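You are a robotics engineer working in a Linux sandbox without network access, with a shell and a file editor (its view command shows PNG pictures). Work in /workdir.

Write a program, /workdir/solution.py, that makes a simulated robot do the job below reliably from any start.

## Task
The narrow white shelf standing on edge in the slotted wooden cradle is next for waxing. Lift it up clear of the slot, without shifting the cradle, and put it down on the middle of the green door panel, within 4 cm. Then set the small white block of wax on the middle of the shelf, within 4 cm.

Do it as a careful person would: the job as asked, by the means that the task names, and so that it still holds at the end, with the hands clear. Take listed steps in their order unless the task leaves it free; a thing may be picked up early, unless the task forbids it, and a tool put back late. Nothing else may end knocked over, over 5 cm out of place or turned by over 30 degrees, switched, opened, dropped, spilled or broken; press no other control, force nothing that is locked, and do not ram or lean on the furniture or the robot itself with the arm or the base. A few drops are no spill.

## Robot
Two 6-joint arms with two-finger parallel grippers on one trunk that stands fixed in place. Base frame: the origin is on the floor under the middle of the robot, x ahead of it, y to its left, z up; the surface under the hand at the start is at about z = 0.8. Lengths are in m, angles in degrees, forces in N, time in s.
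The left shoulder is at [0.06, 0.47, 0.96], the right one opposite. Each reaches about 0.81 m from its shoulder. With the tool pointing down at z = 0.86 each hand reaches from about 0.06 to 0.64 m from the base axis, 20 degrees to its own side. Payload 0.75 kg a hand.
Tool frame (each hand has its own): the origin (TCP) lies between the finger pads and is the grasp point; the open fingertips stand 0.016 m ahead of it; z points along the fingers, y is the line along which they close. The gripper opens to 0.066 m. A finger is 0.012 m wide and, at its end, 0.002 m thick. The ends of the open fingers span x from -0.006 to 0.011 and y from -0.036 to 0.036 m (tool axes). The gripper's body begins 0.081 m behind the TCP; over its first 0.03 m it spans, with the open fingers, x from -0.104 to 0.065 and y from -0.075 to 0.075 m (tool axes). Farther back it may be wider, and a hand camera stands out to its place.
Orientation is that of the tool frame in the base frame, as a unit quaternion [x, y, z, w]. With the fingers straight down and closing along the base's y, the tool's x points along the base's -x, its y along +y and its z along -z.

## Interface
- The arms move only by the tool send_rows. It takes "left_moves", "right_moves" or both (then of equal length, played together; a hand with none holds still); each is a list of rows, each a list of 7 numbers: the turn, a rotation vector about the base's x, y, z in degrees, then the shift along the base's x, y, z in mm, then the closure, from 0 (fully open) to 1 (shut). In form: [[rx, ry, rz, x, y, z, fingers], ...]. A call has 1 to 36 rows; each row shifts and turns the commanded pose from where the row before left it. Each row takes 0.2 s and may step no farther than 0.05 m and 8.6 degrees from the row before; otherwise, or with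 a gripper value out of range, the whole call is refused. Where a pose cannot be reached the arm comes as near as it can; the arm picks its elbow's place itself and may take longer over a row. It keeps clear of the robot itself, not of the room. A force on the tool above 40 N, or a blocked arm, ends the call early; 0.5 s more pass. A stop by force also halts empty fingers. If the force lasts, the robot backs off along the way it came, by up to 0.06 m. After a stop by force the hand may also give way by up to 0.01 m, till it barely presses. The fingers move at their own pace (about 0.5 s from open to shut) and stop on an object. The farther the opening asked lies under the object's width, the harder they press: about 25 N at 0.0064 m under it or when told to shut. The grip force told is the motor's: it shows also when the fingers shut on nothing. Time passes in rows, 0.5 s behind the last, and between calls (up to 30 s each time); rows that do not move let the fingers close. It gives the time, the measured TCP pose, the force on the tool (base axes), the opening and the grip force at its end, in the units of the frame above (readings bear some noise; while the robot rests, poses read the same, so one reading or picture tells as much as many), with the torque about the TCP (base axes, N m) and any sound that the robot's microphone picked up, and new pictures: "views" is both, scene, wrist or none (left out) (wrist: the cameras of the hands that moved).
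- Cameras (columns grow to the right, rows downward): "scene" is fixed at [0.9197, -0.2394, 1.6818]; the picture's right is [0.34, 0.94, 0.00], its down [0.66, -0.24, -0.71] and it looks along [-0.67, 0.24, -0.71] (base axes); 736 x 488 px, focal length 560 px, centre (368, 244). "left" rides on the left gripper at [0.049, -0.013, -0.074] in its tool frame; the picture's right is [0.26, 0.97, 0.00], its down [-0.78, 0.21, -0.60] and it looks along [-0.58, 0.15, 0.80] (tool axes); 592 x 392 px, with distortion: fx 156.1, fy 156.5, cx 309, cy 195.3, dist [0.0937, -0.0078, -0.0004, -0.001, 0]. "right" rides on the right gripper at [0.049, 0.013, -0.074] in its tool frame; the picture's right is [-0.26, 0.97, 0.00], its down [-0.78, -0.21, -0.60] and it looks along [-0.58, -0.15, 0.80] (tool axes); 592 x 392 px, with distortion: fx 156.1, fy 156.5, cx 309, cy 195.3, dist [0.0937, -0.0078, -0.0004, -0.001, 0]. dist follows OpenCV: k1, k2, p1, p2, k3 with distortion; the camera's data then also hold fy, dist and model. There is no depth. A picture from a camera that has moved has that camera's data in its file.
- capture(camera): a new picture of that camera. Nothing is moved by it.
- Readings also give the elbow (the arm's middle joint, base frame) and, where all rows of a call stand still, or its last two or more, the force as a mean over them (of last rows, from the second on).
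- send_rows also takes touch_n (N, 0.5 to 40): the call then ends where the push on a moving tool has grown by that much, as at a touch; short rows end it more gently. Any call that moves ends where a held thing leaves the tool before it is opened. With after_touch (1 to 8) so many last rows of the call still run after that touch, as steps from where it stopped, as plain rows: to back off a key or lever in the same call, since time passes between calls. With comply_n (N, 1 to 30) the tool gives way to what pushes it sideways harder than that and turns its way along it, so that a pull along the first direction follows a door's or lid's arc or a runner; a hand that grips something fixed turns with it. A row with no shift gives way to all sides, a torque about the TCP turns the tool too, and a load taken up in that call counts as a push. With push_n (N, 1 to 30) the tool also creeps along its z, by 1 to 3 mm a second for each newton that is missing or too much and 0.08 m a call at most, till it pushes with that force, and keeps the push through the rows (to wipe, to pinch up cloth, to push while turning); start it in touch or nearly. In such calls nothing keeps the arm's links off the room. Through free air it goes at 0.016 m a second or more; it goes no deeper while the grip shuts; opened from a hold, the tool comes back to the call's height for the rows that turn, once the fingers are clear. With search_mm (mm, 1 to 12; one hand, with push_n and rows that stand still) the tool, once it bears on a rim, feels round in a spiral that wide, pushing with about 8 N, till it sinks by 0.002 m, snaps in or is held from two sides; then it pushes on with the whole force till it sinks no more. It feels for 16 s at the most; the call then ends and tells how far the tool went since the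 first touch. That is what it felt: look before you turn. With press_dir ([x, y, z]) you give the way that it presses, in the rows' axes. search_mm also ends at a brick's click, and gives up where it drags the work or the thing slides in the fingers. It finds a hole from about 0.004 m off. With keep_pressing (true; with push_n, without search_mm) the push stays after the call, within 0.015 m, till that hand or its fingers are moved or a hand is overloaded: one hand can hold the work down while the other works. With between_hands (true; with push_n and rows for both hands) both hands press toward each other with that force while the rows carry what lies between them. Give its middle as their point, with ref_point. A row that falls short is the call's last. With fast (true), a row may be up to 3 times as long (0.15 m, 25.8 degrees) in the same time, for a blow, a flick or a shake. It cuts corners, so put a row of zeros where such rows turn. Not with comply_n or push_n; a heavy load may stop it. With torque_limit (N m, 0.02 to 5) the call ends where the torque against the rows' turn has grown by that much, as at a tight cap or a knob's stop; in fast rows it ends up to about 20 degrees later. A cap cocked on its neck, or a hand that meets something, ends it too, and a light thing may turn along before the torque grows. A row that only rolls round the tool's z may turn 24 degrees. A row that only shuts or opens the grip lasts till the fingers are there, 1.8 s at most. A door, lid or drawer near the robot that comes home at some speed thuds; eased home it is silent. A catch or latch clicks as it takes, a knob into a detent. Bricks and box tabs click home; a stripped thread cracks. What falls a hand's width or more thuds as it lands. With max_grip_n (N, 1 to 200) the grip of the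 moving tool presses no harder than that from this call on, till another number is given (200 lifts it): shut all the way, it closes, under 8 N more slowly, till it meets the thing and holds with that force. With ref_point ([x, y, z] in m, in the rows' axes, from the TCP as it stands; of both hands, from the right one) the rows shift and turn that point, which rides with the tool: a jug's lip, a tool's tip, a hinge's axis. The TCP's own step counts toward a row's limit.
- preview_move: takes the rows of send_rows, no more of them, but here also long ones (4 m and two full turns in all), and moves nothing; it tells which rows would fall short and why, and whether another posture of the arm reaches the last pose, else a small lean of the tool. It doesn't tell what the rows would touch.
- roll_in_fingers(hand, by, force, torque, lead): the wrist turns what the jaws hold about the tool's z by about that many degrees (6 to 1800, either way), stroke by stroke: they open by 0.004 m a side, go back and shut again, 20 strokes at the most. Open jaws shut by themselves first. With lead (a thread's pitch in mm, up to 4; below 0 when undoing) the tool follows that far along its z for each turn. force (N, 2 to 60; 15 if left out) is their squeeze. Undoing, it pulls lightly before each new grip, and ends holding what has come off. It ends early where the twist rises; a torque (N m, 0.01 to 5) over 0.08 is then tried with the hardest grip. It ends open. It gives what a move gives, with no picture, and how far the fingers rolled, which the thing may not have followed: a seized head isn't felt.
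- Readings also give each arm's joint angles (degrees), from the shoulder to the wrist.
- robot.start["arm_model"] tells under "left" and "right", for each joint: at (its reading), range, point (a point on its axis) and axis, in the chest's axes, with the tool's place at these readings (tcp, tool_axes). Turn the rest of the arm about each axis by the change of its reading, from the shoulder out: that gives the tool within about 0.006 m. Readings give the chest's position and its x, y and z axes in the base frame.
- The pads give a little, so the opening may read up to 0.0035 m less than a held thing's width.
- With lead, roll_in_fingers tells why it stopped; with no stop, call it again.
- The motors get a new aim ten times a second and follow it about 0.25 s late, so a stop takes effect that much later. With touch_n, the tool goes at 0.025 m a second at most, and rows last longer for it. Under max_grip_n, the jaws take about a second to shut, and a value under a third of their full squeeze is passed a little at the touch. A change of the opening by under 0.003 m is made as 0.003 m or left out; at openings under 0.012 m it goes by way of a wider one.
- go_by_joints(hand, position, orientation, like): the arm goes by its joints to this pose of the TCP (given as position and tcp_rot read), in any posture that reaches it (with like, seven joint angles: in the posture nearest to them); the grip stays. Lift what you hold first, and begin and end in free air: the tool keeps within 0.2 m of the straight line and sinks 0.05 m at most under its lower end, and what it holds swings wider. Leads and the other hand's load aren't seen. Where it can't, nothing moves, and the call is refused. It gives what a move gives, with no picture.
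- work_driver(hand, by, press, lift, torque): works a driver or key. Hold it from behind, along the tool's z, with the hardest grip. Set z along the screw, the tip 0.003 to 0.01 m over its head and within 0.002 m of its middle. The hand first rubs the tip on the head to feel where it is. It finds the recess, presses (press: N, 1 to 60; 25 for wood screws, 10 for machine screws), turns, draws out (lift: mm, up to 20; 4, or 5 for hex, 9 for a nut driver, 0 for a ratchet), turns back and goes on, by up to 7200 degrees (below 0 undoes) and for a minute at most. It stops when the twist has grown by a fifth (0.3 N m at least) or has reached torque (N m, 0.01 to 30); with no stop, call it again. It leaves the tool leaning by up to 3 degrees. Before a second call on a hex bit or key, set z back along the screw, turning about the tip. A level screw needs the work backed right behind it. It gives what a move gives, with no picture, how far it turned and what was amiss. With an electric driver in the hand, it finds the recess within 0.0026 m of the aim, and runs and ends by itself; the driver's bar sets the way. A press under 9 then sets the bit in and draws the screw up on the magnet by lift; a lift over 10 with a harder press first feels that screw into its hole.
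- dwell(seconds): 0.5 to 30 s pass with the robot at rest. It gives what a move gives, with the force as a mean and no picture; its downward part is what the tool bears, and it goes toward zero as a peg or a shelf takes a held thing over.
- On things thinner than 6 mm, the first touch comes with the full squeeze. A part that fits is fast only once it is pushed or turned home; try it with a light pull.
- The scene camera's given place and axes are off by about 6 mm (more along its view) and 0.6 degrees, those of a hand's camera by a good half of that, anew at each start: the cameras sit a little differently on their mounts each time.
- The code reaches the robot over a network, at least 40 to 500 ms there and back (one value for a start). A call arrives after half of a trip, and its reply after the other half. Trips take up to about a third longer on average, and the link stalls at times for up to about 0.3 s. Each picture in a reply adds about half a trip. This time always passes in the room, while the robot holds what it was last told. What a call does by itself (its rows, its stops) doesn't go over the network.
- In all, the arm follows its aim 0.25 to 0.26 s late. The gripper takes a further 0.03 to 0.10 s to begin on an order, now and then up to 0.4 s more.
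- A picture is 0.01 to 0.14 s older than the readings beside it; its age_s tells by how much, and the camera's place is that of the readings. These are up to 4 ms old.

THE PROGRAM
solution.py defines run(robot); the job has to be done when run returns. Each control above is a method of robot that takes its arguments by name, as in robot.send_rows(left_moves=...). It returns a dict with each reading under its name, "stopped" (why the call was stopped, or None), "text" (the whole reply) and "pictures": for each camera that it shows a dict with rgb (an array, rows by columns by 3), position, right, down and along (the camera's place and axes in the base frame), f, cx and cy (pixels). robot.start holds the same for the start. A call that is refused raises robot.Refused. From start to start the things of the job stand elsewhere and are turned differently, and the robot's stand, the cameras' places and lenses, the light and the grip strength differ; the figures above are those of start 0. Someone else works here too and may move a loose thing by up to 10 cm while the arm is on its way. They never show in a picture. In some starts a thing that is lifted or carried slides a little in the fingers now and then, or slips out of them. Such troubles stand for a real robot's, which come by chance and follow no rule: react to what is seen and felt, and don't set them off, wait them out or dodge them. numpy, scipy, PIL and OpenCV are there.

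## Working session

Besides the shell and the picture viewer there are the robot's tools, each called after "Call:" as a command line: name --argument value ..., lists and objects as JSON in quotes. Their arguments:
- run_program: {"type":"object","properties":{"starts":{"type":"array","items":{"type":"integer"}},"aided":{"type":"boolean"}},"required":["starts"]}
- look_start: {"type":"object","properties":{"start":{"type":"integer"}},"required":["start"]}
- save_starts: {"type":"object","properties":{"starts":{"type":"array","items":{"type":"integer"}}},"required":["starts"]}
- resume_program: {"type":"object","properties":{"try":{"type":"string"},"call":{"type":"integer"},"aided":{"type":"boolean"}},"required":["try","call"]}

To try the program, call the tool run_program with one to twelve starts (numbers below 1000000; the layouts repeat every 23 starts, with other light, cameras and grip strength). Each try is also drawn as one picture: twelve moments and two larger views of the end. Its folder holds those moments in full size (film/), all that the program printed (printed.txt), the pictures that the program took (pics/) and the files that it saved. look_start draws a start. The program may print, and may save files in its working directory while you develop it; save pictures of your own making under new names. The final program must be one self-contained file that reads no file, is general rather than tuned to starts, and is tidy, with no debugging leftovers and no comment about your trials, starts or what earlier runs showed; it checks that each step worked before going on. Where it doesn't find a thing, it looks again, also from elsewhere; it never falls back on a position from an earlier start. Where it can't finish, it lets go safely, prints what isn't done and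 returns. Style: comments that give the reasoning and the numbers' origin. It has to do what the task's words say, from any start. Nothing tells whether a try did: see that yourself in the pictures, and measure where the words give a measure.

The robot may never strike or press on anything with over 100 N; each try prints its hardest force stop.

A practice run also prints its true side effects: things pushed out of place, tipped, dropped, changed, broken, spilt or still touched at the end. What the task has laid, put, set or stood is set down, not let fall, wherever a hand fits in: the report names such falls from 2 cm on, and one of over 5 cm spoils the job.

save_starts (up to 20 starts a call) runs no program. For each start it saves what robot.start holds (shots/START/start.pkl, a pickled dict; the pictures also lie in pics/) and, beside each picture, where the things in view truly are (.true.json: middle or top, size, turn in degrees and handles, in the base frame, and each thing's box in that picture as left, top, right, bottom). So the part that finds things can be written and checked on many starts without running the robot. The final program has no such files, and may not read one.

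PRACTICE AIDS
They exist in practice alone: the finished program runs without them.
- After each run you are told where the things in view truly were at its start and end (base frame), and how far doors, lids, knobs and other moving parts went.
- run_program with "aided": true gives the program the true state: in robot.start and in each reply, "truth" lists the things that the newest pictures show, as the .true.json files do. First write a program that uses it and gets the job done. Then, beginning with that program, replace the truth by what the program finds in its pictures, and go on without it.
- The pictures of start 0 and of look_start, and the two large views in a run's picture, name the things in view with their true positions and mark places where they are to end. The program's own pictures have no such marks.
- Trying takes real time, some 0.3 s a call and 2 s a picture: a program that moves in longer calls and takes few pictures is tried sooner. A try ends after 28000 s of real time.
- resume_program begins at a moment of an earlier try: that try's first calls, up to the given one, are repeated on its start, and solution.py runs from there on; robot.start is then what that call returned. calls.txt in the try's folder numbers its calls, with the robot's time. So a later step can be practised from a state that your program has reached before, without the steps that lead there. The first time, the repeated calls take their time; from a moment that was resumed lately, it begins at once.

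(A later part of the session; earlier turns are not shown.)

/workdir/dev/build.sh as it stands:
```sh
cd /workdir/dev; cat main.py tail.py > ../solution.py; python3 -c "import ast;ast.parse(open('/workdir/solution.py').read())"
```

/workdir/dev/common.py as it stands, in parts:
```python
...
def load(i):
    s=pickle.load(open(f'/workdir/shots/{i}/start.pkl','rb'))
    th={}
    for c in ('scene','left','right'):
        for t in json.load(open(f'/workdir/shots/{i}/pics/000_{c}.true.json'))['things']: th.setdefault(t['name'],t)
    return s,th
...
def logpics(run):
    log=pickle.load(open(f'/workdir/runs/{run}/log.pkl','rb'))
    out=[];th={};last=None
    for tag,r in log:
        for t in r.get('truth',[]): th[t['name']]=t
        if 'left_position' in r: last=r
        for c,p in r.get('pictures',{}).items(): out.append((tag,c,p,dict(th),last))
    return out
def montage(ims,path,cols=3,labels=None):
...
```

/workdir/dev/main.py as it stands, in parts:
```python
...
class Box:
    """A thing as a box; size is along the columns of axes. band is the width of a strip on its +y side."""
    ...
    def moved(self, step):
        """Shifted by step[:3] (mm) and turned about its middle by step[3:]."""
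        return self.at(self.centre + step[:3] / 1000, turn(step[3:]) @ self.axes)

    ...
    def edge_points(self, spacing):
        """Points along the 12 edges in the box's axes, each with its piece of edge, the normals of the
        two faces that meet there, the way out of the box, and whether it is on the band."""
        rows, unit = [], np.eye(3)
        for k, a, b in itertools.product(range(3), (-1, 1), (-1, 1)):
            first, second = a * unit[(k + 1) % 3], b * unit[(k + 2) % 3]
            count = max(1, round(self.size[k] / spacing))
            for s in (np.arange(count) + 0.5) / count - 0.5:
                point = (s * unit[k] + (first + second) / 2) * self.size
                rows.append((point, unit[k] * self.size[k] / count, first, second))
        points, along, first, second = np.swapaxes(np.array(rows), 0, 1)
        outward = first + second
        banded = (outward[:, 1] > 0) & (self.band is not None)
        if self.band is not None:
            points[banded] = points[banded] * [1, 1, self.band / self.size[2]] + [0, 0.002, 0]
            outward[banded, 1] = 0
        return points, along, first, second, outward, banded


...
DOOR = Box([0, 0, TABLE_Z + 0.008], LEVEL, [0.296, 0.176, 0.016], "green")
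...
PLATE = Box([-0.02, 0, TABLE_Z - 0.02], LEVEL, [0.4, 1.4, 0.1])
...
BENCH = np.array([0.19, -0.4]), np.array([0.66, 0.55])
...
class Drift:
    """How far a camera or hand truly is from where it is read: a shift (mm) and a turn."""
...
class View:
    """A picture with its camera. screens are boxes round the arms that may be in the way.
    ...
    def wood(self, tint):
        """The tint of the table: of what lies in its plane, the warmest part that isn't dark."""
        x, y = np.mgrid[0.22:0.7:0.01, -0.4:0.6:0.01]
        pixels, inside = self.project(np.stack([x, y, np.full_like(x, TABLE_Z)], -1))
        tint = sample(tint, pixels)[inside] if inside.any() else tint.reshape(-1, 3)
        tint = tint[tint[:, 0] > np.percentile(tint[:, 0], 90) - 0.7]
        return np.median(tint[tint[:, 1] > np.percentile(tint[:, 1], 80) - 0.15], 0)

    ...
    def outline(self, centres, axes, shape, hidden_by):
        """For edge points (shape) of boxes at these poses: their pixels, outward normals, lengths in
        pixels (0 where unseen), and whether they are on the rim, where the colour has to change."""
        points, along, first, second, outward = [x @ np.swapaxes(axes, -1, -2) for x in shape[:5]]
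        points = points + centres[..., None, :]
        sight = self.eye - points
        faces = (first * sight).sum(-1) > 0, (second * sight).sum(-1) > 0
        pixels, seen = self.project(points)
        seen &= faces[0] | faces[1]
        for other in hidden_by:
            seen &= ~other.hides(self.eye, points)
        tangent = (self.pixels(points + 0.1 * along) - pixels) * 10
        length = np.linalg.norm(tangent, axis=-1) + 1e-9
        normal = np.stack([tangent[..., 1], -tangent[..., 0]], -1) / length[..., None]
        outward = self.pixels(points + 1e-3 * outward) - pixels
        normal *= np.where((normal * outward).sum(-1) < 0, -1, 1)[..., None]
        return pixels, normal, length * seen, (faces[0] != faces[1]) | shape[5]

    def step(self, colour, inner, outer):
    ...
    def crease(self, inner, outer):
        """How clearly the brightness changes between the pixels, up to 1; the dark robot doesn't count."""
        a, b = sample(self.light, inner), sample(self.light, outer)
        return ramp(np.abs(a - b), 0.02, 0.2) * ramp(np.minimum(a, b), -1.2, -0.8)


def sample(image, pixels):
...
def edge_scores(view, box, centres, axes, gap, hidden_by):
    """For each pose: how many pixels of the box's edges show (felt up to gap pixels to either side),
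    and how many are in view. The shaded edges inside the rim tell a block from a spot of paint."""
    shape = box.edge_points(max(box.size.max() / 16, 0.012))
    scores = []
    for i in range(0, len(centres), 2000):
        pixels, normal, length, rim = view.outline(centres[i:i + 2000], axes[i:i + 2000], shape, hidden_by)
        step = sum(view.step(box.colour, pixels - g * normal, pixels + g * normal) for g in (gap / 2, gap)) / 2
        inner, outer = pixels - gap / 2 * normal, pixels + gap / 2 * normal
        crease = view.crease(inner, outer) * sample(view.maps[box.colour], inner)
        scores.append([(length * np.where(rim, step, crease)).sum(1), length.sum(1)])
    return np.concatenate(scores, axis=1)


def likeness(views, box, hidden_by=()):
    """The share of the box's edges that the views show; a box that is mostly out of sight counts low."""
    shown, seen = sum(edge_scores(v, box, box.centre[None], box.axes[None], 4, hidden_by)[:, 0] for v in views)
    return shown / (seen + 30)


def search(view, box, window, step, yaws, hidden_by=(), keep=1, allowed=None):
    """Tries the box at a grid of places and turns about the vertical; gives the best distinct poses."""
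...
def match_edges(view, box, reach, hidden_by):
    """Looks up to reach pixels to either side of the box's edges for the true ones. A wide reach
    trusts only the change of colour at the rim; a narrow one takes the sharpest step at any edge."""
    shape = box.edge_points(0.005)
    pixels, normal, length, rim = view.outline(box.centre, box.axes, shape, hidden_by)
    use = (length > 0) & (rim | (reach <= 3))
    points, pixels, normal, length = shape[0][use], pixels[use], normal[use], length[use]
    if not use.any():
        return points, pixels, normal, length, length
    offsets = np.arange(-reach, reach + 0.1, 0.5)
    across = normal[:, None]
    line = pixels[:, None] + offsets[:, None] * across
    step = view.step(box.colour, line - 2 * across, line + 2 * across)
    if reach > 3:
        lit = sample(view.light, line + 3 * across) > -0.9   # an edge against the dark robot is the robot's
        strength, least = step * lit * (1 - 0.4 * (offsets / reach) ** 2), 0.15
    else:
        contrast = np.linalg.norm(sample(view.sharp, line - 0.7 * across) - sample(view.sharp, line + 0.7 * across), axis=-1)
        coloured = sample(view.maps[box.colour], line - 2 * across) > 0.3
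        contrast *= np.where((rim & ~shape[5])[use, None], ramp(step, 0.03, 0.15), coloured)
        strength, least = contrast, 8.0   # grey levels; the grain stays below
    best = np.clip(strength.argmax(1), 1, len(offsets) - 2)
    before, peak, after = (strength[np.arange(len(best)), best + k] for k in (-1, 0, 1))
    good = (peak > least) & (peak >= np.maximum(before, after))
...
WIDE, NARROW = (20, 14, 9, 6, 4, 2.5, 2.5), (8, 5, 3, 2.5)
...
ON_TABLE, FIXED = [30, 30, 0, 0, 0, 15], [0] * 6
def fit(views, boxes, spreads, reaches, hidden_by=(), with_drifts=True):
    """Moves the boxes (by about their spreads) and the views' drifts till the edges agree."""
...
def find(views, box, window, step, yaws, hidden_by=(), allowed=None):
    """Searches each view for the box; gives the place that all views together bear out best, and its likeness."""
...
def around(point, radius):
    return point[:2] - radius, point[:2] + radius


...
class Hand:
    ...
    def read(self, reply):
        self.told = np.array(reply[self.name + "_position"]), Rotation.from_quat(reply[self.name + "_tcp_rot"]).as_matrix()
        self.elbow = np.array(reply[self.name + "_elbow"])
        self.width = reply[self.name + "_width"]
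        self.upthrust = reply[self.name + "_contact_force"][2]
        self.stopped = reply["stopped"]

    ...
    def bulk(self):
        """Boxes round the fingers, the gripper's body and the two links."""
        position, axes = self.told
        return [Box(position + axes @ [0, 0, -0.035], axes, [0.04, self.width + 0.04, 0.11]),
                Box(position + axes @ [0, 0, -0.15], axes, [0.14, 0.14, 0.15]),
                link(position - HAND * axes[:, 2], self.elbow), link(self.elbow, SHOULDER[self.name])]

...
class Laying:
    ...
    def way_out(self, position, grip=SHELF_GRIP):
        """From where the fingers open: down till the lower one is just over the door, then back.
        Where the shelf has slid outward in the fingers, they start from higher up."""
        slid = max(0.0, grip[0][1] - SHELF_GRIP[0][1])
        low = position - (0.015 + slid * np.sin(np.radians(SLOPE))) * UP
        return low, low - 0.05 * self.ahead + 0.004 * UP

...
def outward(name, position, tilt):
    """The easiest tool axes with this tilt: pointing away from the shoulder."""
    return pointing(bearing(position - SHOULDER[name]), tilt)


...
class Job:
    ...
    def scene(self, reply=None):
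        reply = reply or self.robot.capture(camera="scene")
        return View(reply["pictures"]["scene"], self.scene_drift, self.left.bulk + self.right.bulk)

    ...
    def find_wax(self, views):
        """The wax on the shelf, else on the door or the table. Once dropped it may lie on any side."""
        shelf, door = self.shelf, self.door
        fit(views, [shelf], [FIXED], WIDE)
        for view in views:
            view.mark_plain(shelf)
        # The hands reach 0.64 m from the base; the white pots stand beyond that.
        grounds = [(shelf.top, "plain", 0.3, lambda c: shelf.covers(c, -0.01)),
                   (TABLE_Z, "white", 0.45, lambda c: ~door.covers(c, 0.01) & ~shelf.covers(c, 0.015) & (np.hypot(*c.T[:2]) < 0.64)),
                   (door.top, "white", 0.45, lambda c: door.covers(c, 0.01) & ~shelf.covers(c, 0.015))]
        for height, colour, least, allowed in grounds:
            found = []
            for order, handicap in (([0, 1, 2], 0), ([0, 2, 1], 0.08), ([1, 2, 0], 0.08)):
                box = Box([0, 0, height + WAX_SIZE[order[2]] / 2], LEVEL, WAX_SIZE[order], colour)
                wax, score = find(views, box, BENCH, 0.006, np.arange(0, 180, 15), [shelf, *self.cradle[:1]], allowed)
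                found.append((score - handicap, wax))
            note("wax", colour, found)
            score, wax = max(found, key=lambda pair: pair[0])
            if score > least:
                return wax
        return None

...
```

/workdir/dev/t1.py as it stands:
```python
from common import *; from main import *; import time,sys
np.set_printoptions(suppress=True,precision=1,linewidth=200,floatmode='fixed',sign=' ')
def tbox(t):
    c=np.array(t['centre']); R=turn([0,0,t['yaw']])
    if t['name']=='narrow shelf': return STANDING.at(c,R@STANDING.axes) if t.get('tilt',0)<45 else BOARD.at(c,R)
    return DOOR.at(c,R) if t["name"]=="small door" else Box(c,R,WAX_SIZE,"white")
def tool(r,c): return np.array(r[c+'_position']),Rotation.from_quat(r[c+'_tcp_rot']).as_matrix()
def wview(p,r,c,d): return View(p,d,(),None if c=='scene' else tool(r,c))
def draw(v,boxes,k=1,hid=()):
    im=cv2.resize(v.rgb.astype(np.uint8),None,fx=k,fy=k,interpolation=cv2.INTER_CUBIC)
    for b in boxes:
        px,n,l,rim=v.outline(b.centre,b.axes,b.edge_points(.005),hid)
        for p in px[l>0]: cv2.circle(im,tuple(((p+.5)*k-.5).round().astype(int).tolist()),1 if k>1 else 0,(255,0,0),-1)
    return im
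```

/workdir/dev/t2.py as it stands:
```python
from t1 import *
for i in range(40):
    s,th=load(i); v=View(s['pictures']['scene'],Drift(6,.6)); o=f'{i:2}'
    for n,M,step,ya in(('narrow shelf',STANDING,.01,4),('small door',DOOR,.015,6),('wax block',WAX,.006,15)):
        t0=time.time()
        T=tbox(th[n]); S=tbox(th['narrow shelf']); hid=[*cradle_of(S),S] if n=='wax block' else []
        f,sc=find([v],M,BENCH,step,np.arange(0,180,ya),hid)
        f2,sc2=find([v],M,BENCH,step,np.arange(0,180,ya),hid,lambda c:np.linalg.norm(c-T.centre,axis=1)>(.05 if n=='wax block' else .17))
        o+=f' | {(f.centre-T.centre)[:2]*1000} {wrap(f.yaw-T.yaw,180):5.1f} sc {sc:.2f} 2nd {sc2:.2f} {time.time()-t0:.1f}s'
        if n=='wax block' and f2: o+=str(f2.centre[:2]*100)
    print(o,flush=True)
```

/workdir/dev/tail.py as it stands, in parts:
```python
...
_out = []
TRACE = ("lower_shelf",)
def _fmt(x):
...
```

View /tmp/a.png

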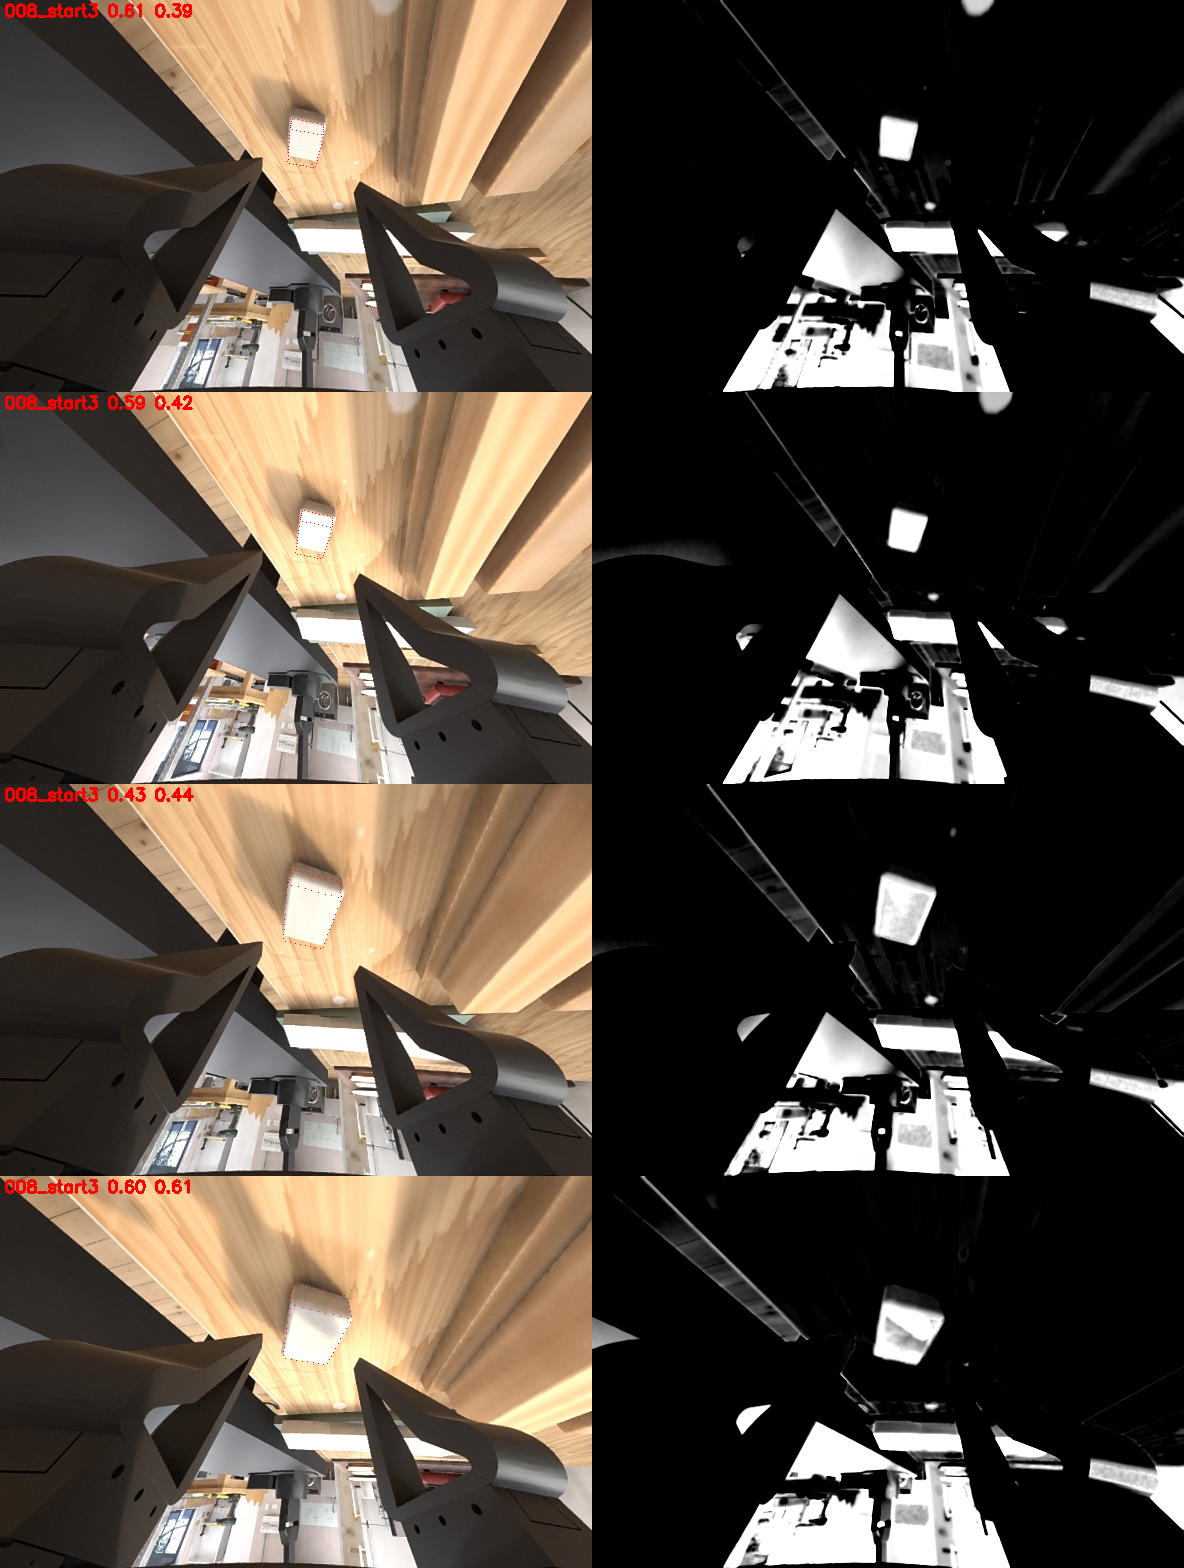

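```bash
cd /workdir/dev; python3 - <<'E'
s=open('main.py').read()
def rep(a,b,n=1):
    global s
    assert s.count(a)==n,(a,s.count(a))
    s=s.replace(a,b)
rep('''        pixels (0 where unseen), and whether they are on the rim, where the colour has to change."""''',
'''        pixels (0 where unseen), whether they are on the rim, where the colour has to change, and
        whether they are low on a block, whose shaded sides may take on the colour of the wood."""''')
rep('''        return pixels, normal, length * seen, (faces[0] != faces[1]) | shape[5]
''','''        return pixels, normal, length * seen, (faces[0] != faces[1]) | shape[5], shape[6]
''')
rep('''two faces that meet there, the way out of the box, and whether it is on the band."""''',
'''two faces that meet there, the way out of the box, whether it is on the band, and whether it is
        below the top of a block (thicker than the boards)."""''')
rep('''        return points, along, first, second, outward, banded
''','''        return points, along, first, second, outward, banded, (outward[:, 2] <= 0) & (self.size[2] > 0.02)
''')
rep('''        pixels, normal, length, rim = view.outline(centres[i:i + 2000]''','''        pixels, normal, length, rim, low = view.outline(centres[i:i + 2000]''')
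rep('''        crease = view.crease(inner, outer) * sample(view.maps[box.colour], inner)
        scores.append([(length * np.where(rim, step, crease)).sum(1), length.sum(1)])
''','''        crease = view.crease(inner, outer)
        coloured = np.maximum(sample(view.maps[box.colour], inner), sample(view.maps[box.colour], outer))
        if box.colour != "plain":
            step = np.where(rim, step, np.maximum(np.abs(step), crease * coloured))
            step = np.where(low, np.maximum(step, 0.6 * crease), step)
        scores.append([(length * step).sum(1), length.sum(1)])
''')
rep('''    pixels, normal, length, rim = view.outline(box.centre, box.axes, shape, hidden_by)
    use = (length > 0) & (rim | (reach <= 3))
''','''    pixels, normal, length, rim, low = view.outline(box.centre, box.axes, shape, hidden_by)
    use = (length > 0) & (rim & ~low | (reach <= 3))
''')
rep('low = position - (0.015 + slid','low = position - (0.01 + slid')
rep('(shelf.top, "plain", 0.3,','(shelf.top, "plain", 0.2,')
open('main.py','w').write(s)
s=open('t1.py').read().replace('px,n,l,rim=','px,n,l,rim,_='); open('t1.py','w').write(s)
s=open('tail.py').read().replace('TRACE = ("lower_shelf",)','TRACE = ()'); open('tail.py','w').write(s)
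E
cat > t13.py <<'E'
# wrist wax looks: error and likeness, single look
from t1 import *
import glob,os
for run in sys.argv[1:]:
  o=run
  for t,c,p,th,r in logpics(run):
    if t=='take_wax' and th['wax block']['centre'][2]<0.82 and r[c+'_position'][2]>0.84:
        v=wview(p,r,c,Drift(4,3.5)); T=tbox(th['wax block'])
        f,sc=find([v],T.moved(np.array([7,-5,0,0,0,2.5])),around(T.centre,.04),.004,np.arange(-20,21,5))
        if f is None: o+=' | none'; continue
        g,=fit([v],[f],[ON_TABLE],WIDE[2:])
        o+=' | %.3f %s %.2f %.2f'%(r[c+'_position'][2],(g.centre-T.centre)[:2]*1000,sc,likeness([v],g))
  print(o)
E
python3 t13.py 006_start18 006_start2 007_start1 007_start3 007_start13 007_start21 008_start3 008_start21
sed -i 's/WAX,\.006/Box([0,0,.812],LEVEL,WAX_SIZE,"white"),.006/' t2.py; python3 t2.py
```

```text
006_start18 | 0.911 [-5.3 -4.3] 0.59 0.72 | 0.863 [ 26.3  28.7] 0.24 0.24 | 0.916 [ 3.7  1.3] 0.69 0.72 | 0.862 [ 2.2  1.8] 0.57 0.65 | 0.918 [ 1.8  3.4] 0.67 0.68 | 0.862 [ 1.8  3.0] 0.52 0.64 | 0.918 [ 4.4  1.7] 0.70 0.73 | 0.860 [ 1.9  2.8] 0.53 0.65
006_start2 | 0.915 [  3.1 -11.1] 0.77 0.74 | 0.851 [  4.7 -10.7] 0.50 0.74
007_start1 | 0.925 [ 0.0 -4.8] 0.63 0.70 | 0.863 [ 0.2 -4.6] 0.60 0.77
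007_start3 | 0.924 [  1.1 -12.0] 0.64 0.67 | 0.864 [-0.3 -9.6] 0.60 0.64
007_start13 | 0.926 [  5.6 -12.5] 0.68 0.67 | 0.864 [  5.4 -11.0] 0.63 0.65 | 0.923 [ 5.0 -8.8] 0.74 0.74 | 0.859 [ 5.9 -7.7] 0.67 0.66
007_start21 | 0.927 [-4.3 12.1] 0.55 0.72 | 0.871 [-3.0  1.4] 0.56 0.73
008_start3 | 0.929 [  0.7 -12.5] 0.63 0.65 | 0.931 [  0.8 -13.6] 0.68 0.69 | 0.934 [  1.6 -12.1] 0.68 0.71 | 0.883 [-2.0 -9.9] 0.68 0.67 | 0.854 [ 1.4 -8.7] 0.69 0.73
008_start21 | 0.929 [-4.4  3.2] 0.64 0.74 | 0.891 [-3.5  1.9] 0.57 0.72 | 0.861 [-2.3  1.6] 0.59 0.73
 0 | [-4.3  0.1]  -0.3 sc 0.51 2nd 0.23 1.7s | [-7.4 -2.8]  -0.5 sc 0.93 2nd 0.09 0.6s | [-7.4  0.5]   2.4 sc 0.76 2nd 0.40 1.2s[ 65.9  43.8]
 1 | [-3.6 -8.6]  -0.0 sc 0.82 2nd 0.55 1.9s | [ -4.7 -20.9]  -0.1 sc 0.74 2nd 0.30 0.6s | [ -3.9 -11.0]  -0.7 sc 0.70 2nd 0.37 0.9s[ 53.6  28.0]
 2 | [ 1.7 -1.2]   0.2 sc 0.50 2nd 0.21 2.8s | [ 3.2 -9.9]   0.3 sc 0.66 2nd 0.13 0.6s | [ 1.6 -1.1]   1.9 sc 0.70 2nd 0.38 1.6s[ 65.8  40.2]
 3 | [11.4 -4.1]  -0.1 sc 0.44 2nd 0.25 2.0s | [13.1 -4.6]  -0.1 sc 0.94 2nd 0.50 0.6s | [14.7 -5.8]   0.6 sc 0.66 2nd 0.59 1.2s[ 43.6   8.7]
 4 | [ 12.8  21.6]   0.6 sc 0.49 2nd 0.23 3.9s | [ 15.0  19.6]   0.9 sc 0.81 2nd 0.28 0.6s | [ 11.0  19.0]   0.7 sc 0.69 2nd 0.36 2.3s[ 57.2 -18.3]
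 5 | [ 10.3 -12.5]  -0.6 sc 0.53 2nd 0.27 2.7s | [ 7.6 -8.8]  -0.4 sc 0.83 2nd 0.17 0.6s | [ 12.7 -13.9]   0.9 sc 0.76 2nd 0.40 1.5s[ 65.7  40.1]
 6 | [-4.1 12.8]  -0.0 sc 0.50 2nd 0.26 2.2s | [-4.9 15.6]   0.3 sc 0.68 2nd 0.17 0.6s | [-5.7 15.3]  -1.1 sc 0.65 2nd 0.59 1.2s[ 53.3  33.9]
 7 | [ -1.0 -10.4]  -0.0 sc 0.56 2nd 0.24 2.7s | [-1.6 -7.2]  -0.2 sc 0.88 2nd 0.10 0.6s | [-1.2 -9.9]  -0.3 sc 0.78 2nd 0.42 1.6s[ 64.6  42.3]
 8 | [ 12.5   9.3]  -0.2 sc 0.47 2nd 0.19 2.1s | [ 12.8  11.1]  -0.2 sc 0.82 2nd 0.06 0.5s | [ 13.7  10.6]   2.0 sc 0.77 2nd 0.39 0.9s[ 49.2  43.6]
 9 | [ 7.5 -7.4]   0.2 sc 0.50 2nd 0.20 1.8s | [ 7.4 -8.8]   0.6 sc 0.94 2nd 0.09 0.6s | [ 7.4 -9.2]  -0.2 sc 0.76 2nd 0.49 1.1s[ 48.3   8.7]
10 | [  1.1  20.4]  -0.3 sc 0.57 2nd 0.19 1.9s | [  0.0  19.7]  -0.2 sc 0.81 2nd 0.29 0.5s | [  0.1  19.7]   1.6 sc 0.83 2nd 0.55 1.1s[ 64.5  48.7]
11 | [-4.9 -4.6]   0.2 sc 0.42 2nd 0.19 2.7s | [-4.2 -5.6]   0.3 sc 0.85 2nd 0.05 0.5s | [-5.9 -5.4]   1.1 sc 0.73 2nd 0.46 1.5s[ 56.9 -36.4]
12 | [ 6.2 -3.1]   0.0 sc 0.55 2nd 0.27 2.4s | [ 6.3 -1.1]  -0.4 sc 0.89 2nd 0.03 0.5s | [ 6.7 -2.3]   1.3 sc 0.77 2nd 0.35 1.2s[ 26.0 -18.7]
13 | [-17.5  19.0]   1.1 sc 0.47 2nd 0.30 4.6s | [-16.0  13.4]   0.8 sc 0.86 2nd 0.15 0.6s | [-17.8  15.0]   0.5 sc 0.69 2nd 0.46 2.3s[ 52.7 -38.9]
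14 | [ 5.7  2.9]  -1.3 sc 0.62 2nd 0.31 2.0s | [-0.0  4.9]  -0.2 sc 0.66 2nd 0.15 0.6s | [ 0.6  8.1]   2.1 sc 0.76 2nd 0.49 1.1s[ 65.7  24.2]
15 | [-6.9 -1.7]   0.1 sc 0.43 2nd 0.18 2.0s | [-7.5 -9.6]  -0.4 sc 0.86 2nd 0.11 0.6s | [-9.4 -5.5]   1.0 sc 0.75 2nd 0.62 0.9s[ 42.0   2.8]
16 | [  4.7  11.5]  -0.0 sc 0.71 2nd 0.38 2.2s | [  4.0  10.2]   0.1 sc 0.93 2nd 0.04 0.5s | [  4.2  12.9]  -1.5 sc 0.76 2nd 0.37 1.1s[ 27.3 -25.5]
17 | [ 14.8  11.7]  -0.8 sc 0.55 2nd 0.28 1.7s | [ 11.4  11.6]  -0.6 sc 0.90 2nd 0.29 0.6s | [ 14.9  12.3]  -1.0 sc 0.69 2nd 0.48 1.1s[ 24.5  51.6]
18 | [-0.4  8.9]   0.3 sc 0.44 2nd 0.29 2.0s | [  4.0  10.0]   0.5 sc 0.88 2nd 0.13 0.6s | [ 1.2  8.1]   0.1 sc 0.69 2nd 0.42 1.4s[ 65.7  33.6]
19 | [  2.7  13.4]  -0.5 sc 0.48 2nd 0.27 2.0s | [  1.5  15.9]  -0.4 sc 0.89 2nd 0.15 0.6s | [  4.1  13.8]   0.6 sc 0.65 2nd 0.51 1.1s[ 43.3  36.7]
20 | [  8.9 -10.8]  -0.1 sc 0.49 2nd 0.28 2.3s | [ 9.9 -9.3]  -0.2 sc 0.90 2nd 0.23 0.6s | [ 11.4 -13.6]   1.3 sc 0.71 2nd 0.45 1.4s[ 66.1  44.7]
21 | [-3.2 -3.4]  -0.3 sc 0.49 2nd 0.24 2.4s | [-5.1 -1.8]  -0.6 sc 0.88 2nd 0.06 0.5s | [-4.1 -2.1]  -0.4 sc 0.76 2nd 0.57 1.7s[ 50.4  12.0]
22 | [  2.0  10.4]  -0.1 sc 0.48 2nd 0.19 1.4s | [  0.5  11.0]  -0.5 sc 0.94 2nd 0.05 0.5s | [  0.0  11.8]   1.0 sc 0.76 2nd 0.48 0.9s[ 45.5  38.1]
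23 | [-3.9 10.1]  -0.4 sc 0.83 2nd 0.69 2.8s | [-5.8 19.4]  -0.5 sc 0.57 2nd 0.07 0.4s | [-2.9 12.4]  -1.2 sc 0.66 2nd 0.45 1.1s[ 32.6   3.1]
24 | [-4.8  1.7]   0.3 sc 0.72 2nd 0.41 2.8s | [-4.2  0.9]   0.2 sc 0.94 2nd 0.17 0.6s | [-5.4  1.0]   1.1 sc 0.74 2nd 0.39 1.4s[ 53.8   6.1]
25 | [ 7.0  3.5]   0.1 sc 0.57 2nd 0.24 2.5s | [ 6.3  2.4]   0.1 sc 0.96 2nd 0.21 0.6s | [ 6.7  2.5]   1.0 sc 0.75 2nd 0.44 1.3s[ 65.2  45.1]
26 | [ 7.2  3.2]  -0.1 sc 0.48 2nd 0.12 3.3s | [ 6.8  3.4]   0.1 sc 0.74 2nd 0.06 0.6s | [ 5.8  2.1]   2.1 sc 0.72 2nd 0.66 1.9s[ 59.0  35.7]
27 | [-6.1 -9.4]  -0.5 sc 0.45 2nd 0.23 2.7s | [-9.4 -7.8]  -0.6 sc 0.85 2nd 0.15 0.6s | [-5.5 -9.4]  -0.8 sc 0.70 2nd 0.49 0.9s[ 42.2   7.1]
28 | [ 3.9 -6.6]   0.1 sc 0.48 2nd 0.25 2.1s | [ 5.4 -5.5]   0.2 sc 0.93 2nd 0.21 0.6s | [ 5.7 -8.7]   0.3 sc 0.74 2nd 0.57 1.3s[ 44.7   0.8]
29 | [ 13.4 -10.0]   0.4 sc 0.86 2nd 0.46 1.7s | [ 18.8 -11.3]   0.6 sc 0.91 2nd 0.20 0.5s | [ 16.6 -11.2]  -0.4 sc 0.83 2nd 0.35 1.0s[ 48.5  11.5]
30 | [-7.3 14.4]   0.2 sc 0.85 2nd 0.47 2.7s | [-7.6 12.8]   0.4 sc 0.94 2nd 0.12 0.6s | [-7.9 15.1]   0.9 sc 0.79 2nd 0.39 1.4s[ 64.5  43.3]
31 | [-5.9 10.2]   0.1 sc 0.56 2nd 0.23 2.6s | [-6.4  9.4]  -0.1 sc 0.77 2nd 0.04 0.6s | [-7.7  9.8]   0.8 sc 0.79 2nd 0.29 1.5s[ 23.3  25.4]
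32 | [ 4.4 -3.3]  -0.5 sc 0.51 2nd 0.34 2.4s | [39.8 -1.2]  -0.4 sc 0.64 2nd 0.04 0.5s | [ 6.4 -4.0]  -0.5 sc 0.78 2nd 0.68 1.2s[ 46.0  10.1]
33 | [ 7.7  0.7]  -0.0 sc 0.58 2nd 0.24 2.1s | [ 8.1  1.6]  -0.0 sc 0.87 2nd 0.03 0.5s | [ 8.0 -0.5]   1.4 sc 0.82 2nd 0.42 1.2s[ 64.6  47.2]
34 | [ 6.6  2.7]  -0.1 sc 0.55 2nd 0.25 2.0s | [ 7.9  3.1]  -0.2 sc 0.82 2nd 0.06 0.6s | [ 8.1  0.8]   0.7 sc 0.77 2nd 0.49 1.3s[ 66.4  37.7]
35 | [  4.4 -10.2]  -0.0 sc 0.57 2nd 0.24 3.3s | [ 4.2 -9.3]  -0.1 sc 0.92 2nd 0.19 0.6s | [  5.4 -11.2]   1.3 sc 0.76 2nd 0.46 1.9s[ 65.8  33.8]
36 | [-6.3 -2.6]   0.4 sc 0.54 2nd 0.25 2.7s | [-3.6  0.6]   0.4 sc 0.90 2nd 0.07 0.6s | [-4.5 -2.7]   0.9 sc 0.74 2nd 0.43 1.5s[ 57.1  24.3]
37 | [-6.0  2.7]   0.0 sc 0.57 2nd 0.27 2.3s | [-6.6  2.7]  -0.3 sc 0.90 2nd 0.11 0.6s | [-7.7  3.3]   1.5 sc 0.81 2nd 0.40 1.5s[ 59.3  24.3]
38 | [ 7.4 -1.2]  -0.5 sc 0.53 2nd 0.24 1.5s | [ 4.7  2.0]  -0.6 sc 0.89 2nd 0.04 0.5s | [ 7.7 -0.6]   0.0 sc 0.77 2nd 0.55 1.1s[ 64.2  40.0]
39 | [ 2.3  3.6]  -0.1 sc 0.50 2nd 0.21 2.5s | [ 2.4  3.0]  -0.1 sc 0.91 2nd 0.06 0.5s | [ 2.6  3.6]   0.6 sc 0.76 2nd 0.61 1.3s[ 48.1  53.0]
```

```bash
cd /workdir/dev; python3 - <<'E'
from t1 import *
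ims=[]
for i in (32,23):
    s,th=load(i); v=View(s['pictures']['scene'],Drift(6,.6)); T=tbox(th['small door'])
    G=search(v,DOOR,BENCH,.015,np.arange(0,180,6),(),4)
    for g in G:
        f,=fit([v],[g],[ON_TABLE],NARROW,(),False); print(i,(g.centre-T.centre)*1000,g.yaw,(f.centre-T.centre)*1000,likeness([v],f))
    f,sc=find([v],DOOR,BENCH,.015,np.arange(0,180,6))
    ims+= [draw(v,[f]),(v.maps['green']*255).astype(np.uint8)]
montage(ims,'/tmp/a.png',2)
E
```

```text
32 [ 3.0  5.0  0.0] 0.0 [-6.0 -0.0  0.0] 0.6297584772475897
32 [-42.0   5.0   0.0] 0.0 [-47.2   1.0   0.0] 0.46685819624434166
32 [ 33.0   5.0   0.0] 0.0 [39.8 -1.2  0.0] 0.6424133538687452
32 [-87.0   5.0   0.0] 0.0 [-81.1   1.8   0.0] 0.40452877105171425
23 [-5.0 14.0  0.0] 89.99999999999999 [-6.3 20.2  0.0] 0.561746187731235
23 [ -5.0 -16.0   0.0] 89.99999999999999 [-6.3 -1.1  0.0] 0.4658430546874818
23 [-65.0 -46.0   0.0] 0.0 [-66.8 -39.3   0.0] 0.32121943551676363
23 [ 25.0  14.0   0.0] 72.0 [-5.8 19.4  0.0] 0.5717283243694647
```

View /tmp/a.png

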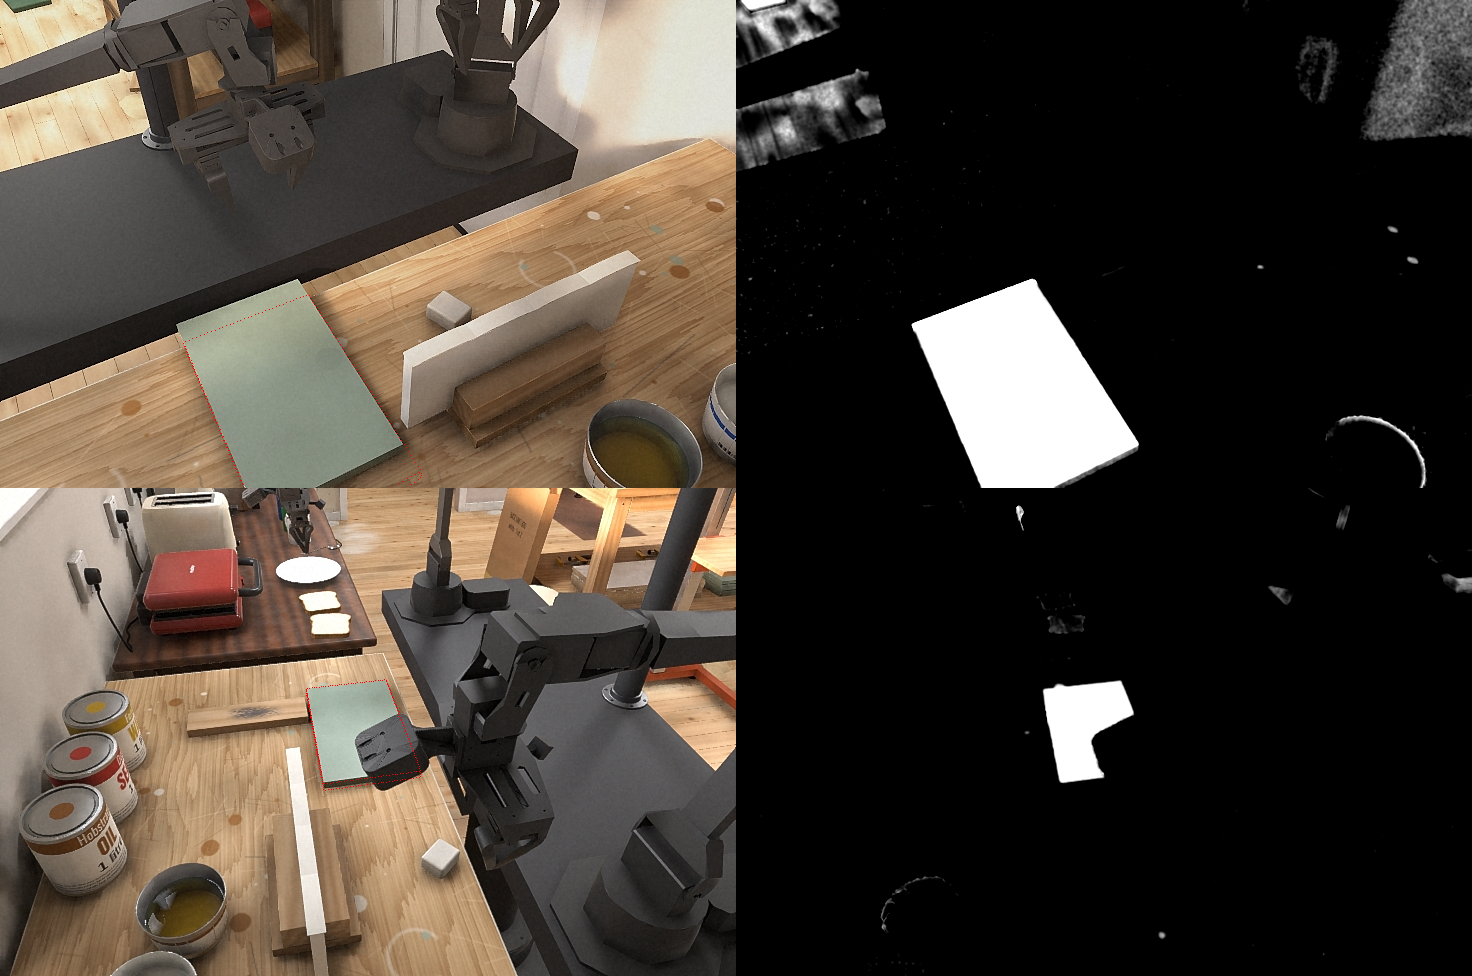

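```bash
cd /workdir/dev; python3 - <<'E'
s=open('main.py').read()
def rep(a,b,n=1):
    global s
    assert s.count(a)==n,(a,s.count(a))
    s=s.replace(a,b)
rep('''        lit = sample(view.light, line + 3 * across) > -0.9   # an edge against the dark robot is the robot's
        strength, least = step * lit * (1''','''        strength, least = step * (1''')
rep('''        """Boxes round the fingers, the gripper's body and the two links."""''','''        """Boxes round the fingers, the gripper's body, the housing that stands out from it, and the two links."""''')
rep('''                Box(position + axes @ [0, 0, -0.15], axes, [0.14, 0.14, 0.15]),
''','''                Box(position + axes @ [0.01, 0, -0.15], axes, [0.11, 0.14, 0.15]),
                Box(position + axes @ [-0.085, 0, -0.125], axes, [0.09, 0.07, 0.09]),
''')
rep('self.left.bulk + self.right.bulk)','[PLATE, *self.left.bulk, *self.right.bulk])')
open('main.py','w').write(s)
E
python3 - <<'E'
from t1 import *
class R: pass
ims=[]
for i in (32,23,13,4,2,6):
    s,th=load(i); r=R(); r.start=s; J=Job(r); v=J.scene(s)
    sc=v.screens; v.screens=()
    ims.append(draw(v,sc))
montage(ims,'/tmp/a.png',2)
E
```

```text
(no output)
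```

View /tmp/a.png

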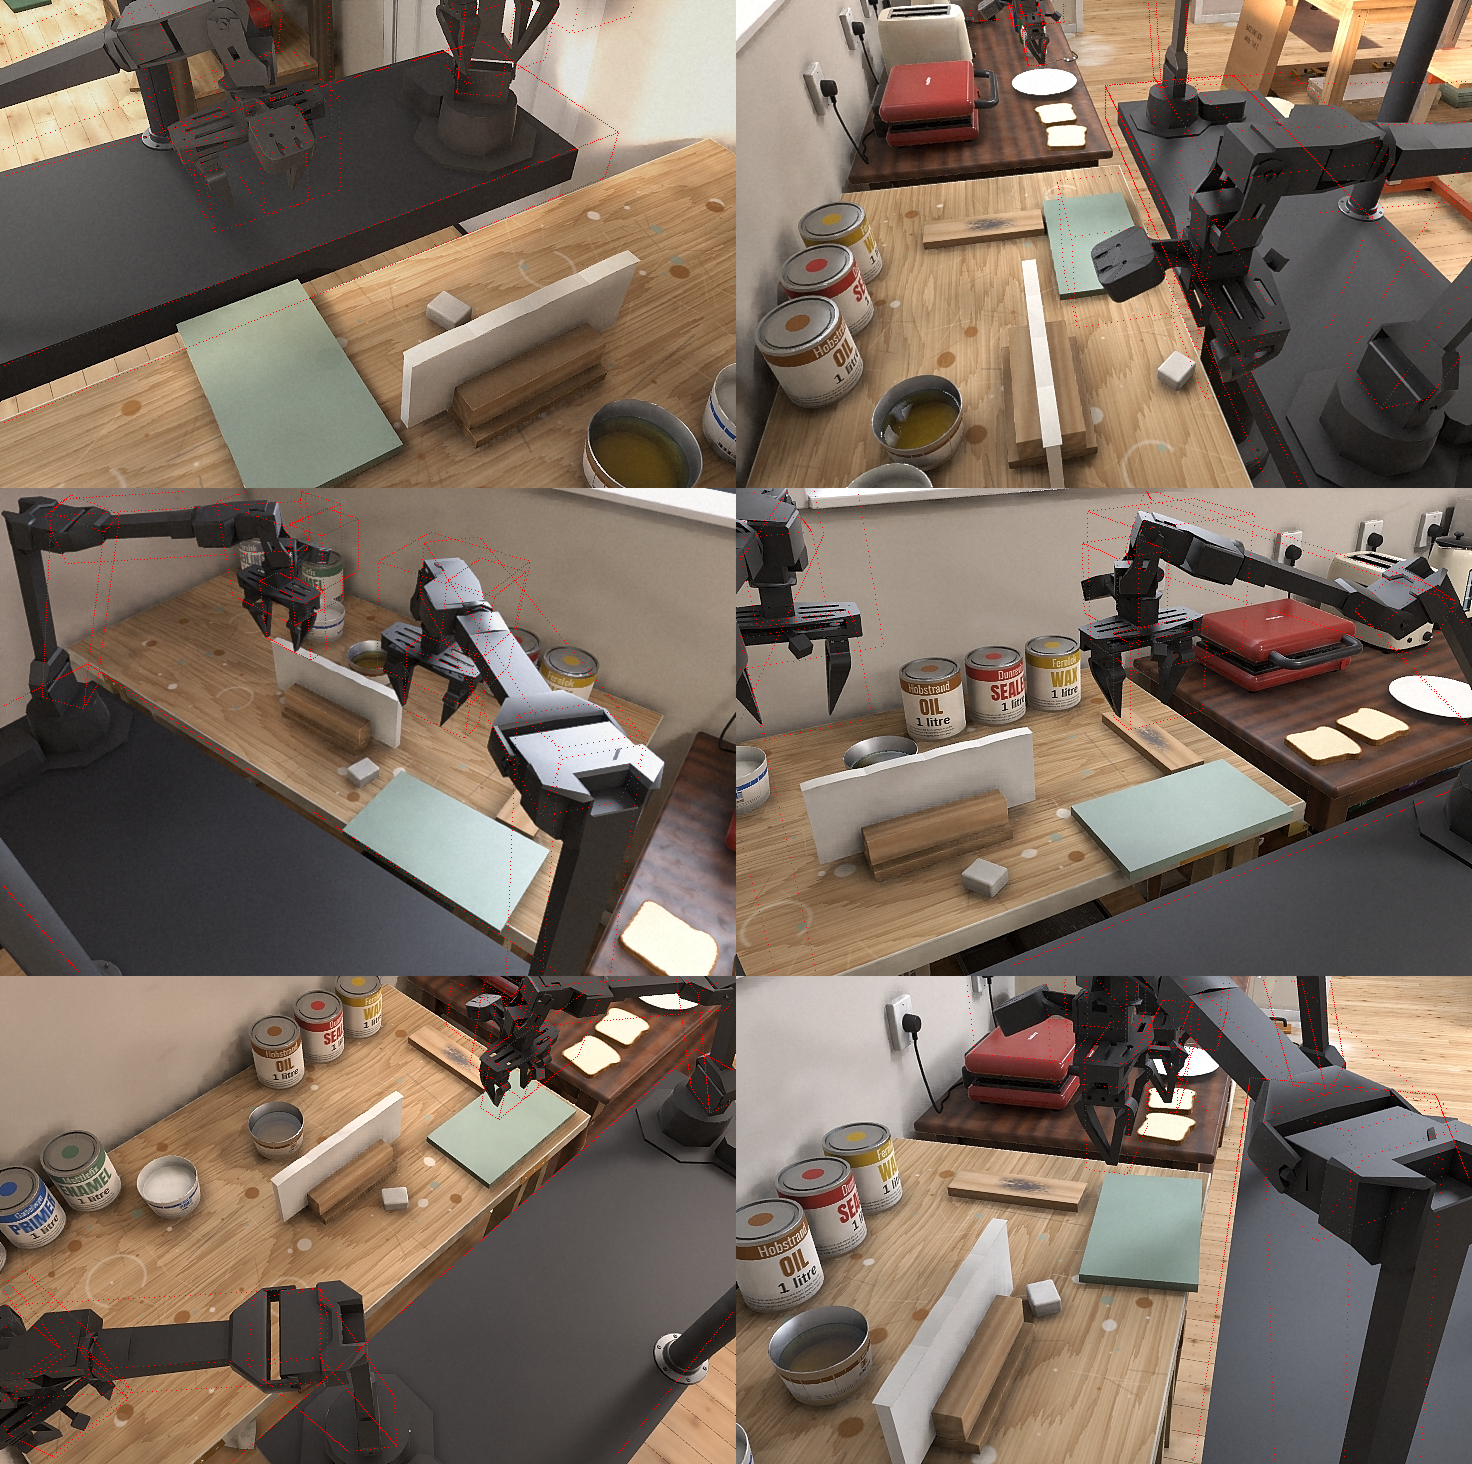

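```bash
cd /workdir/dev; sh build.sh
```

```text
(no output)
```

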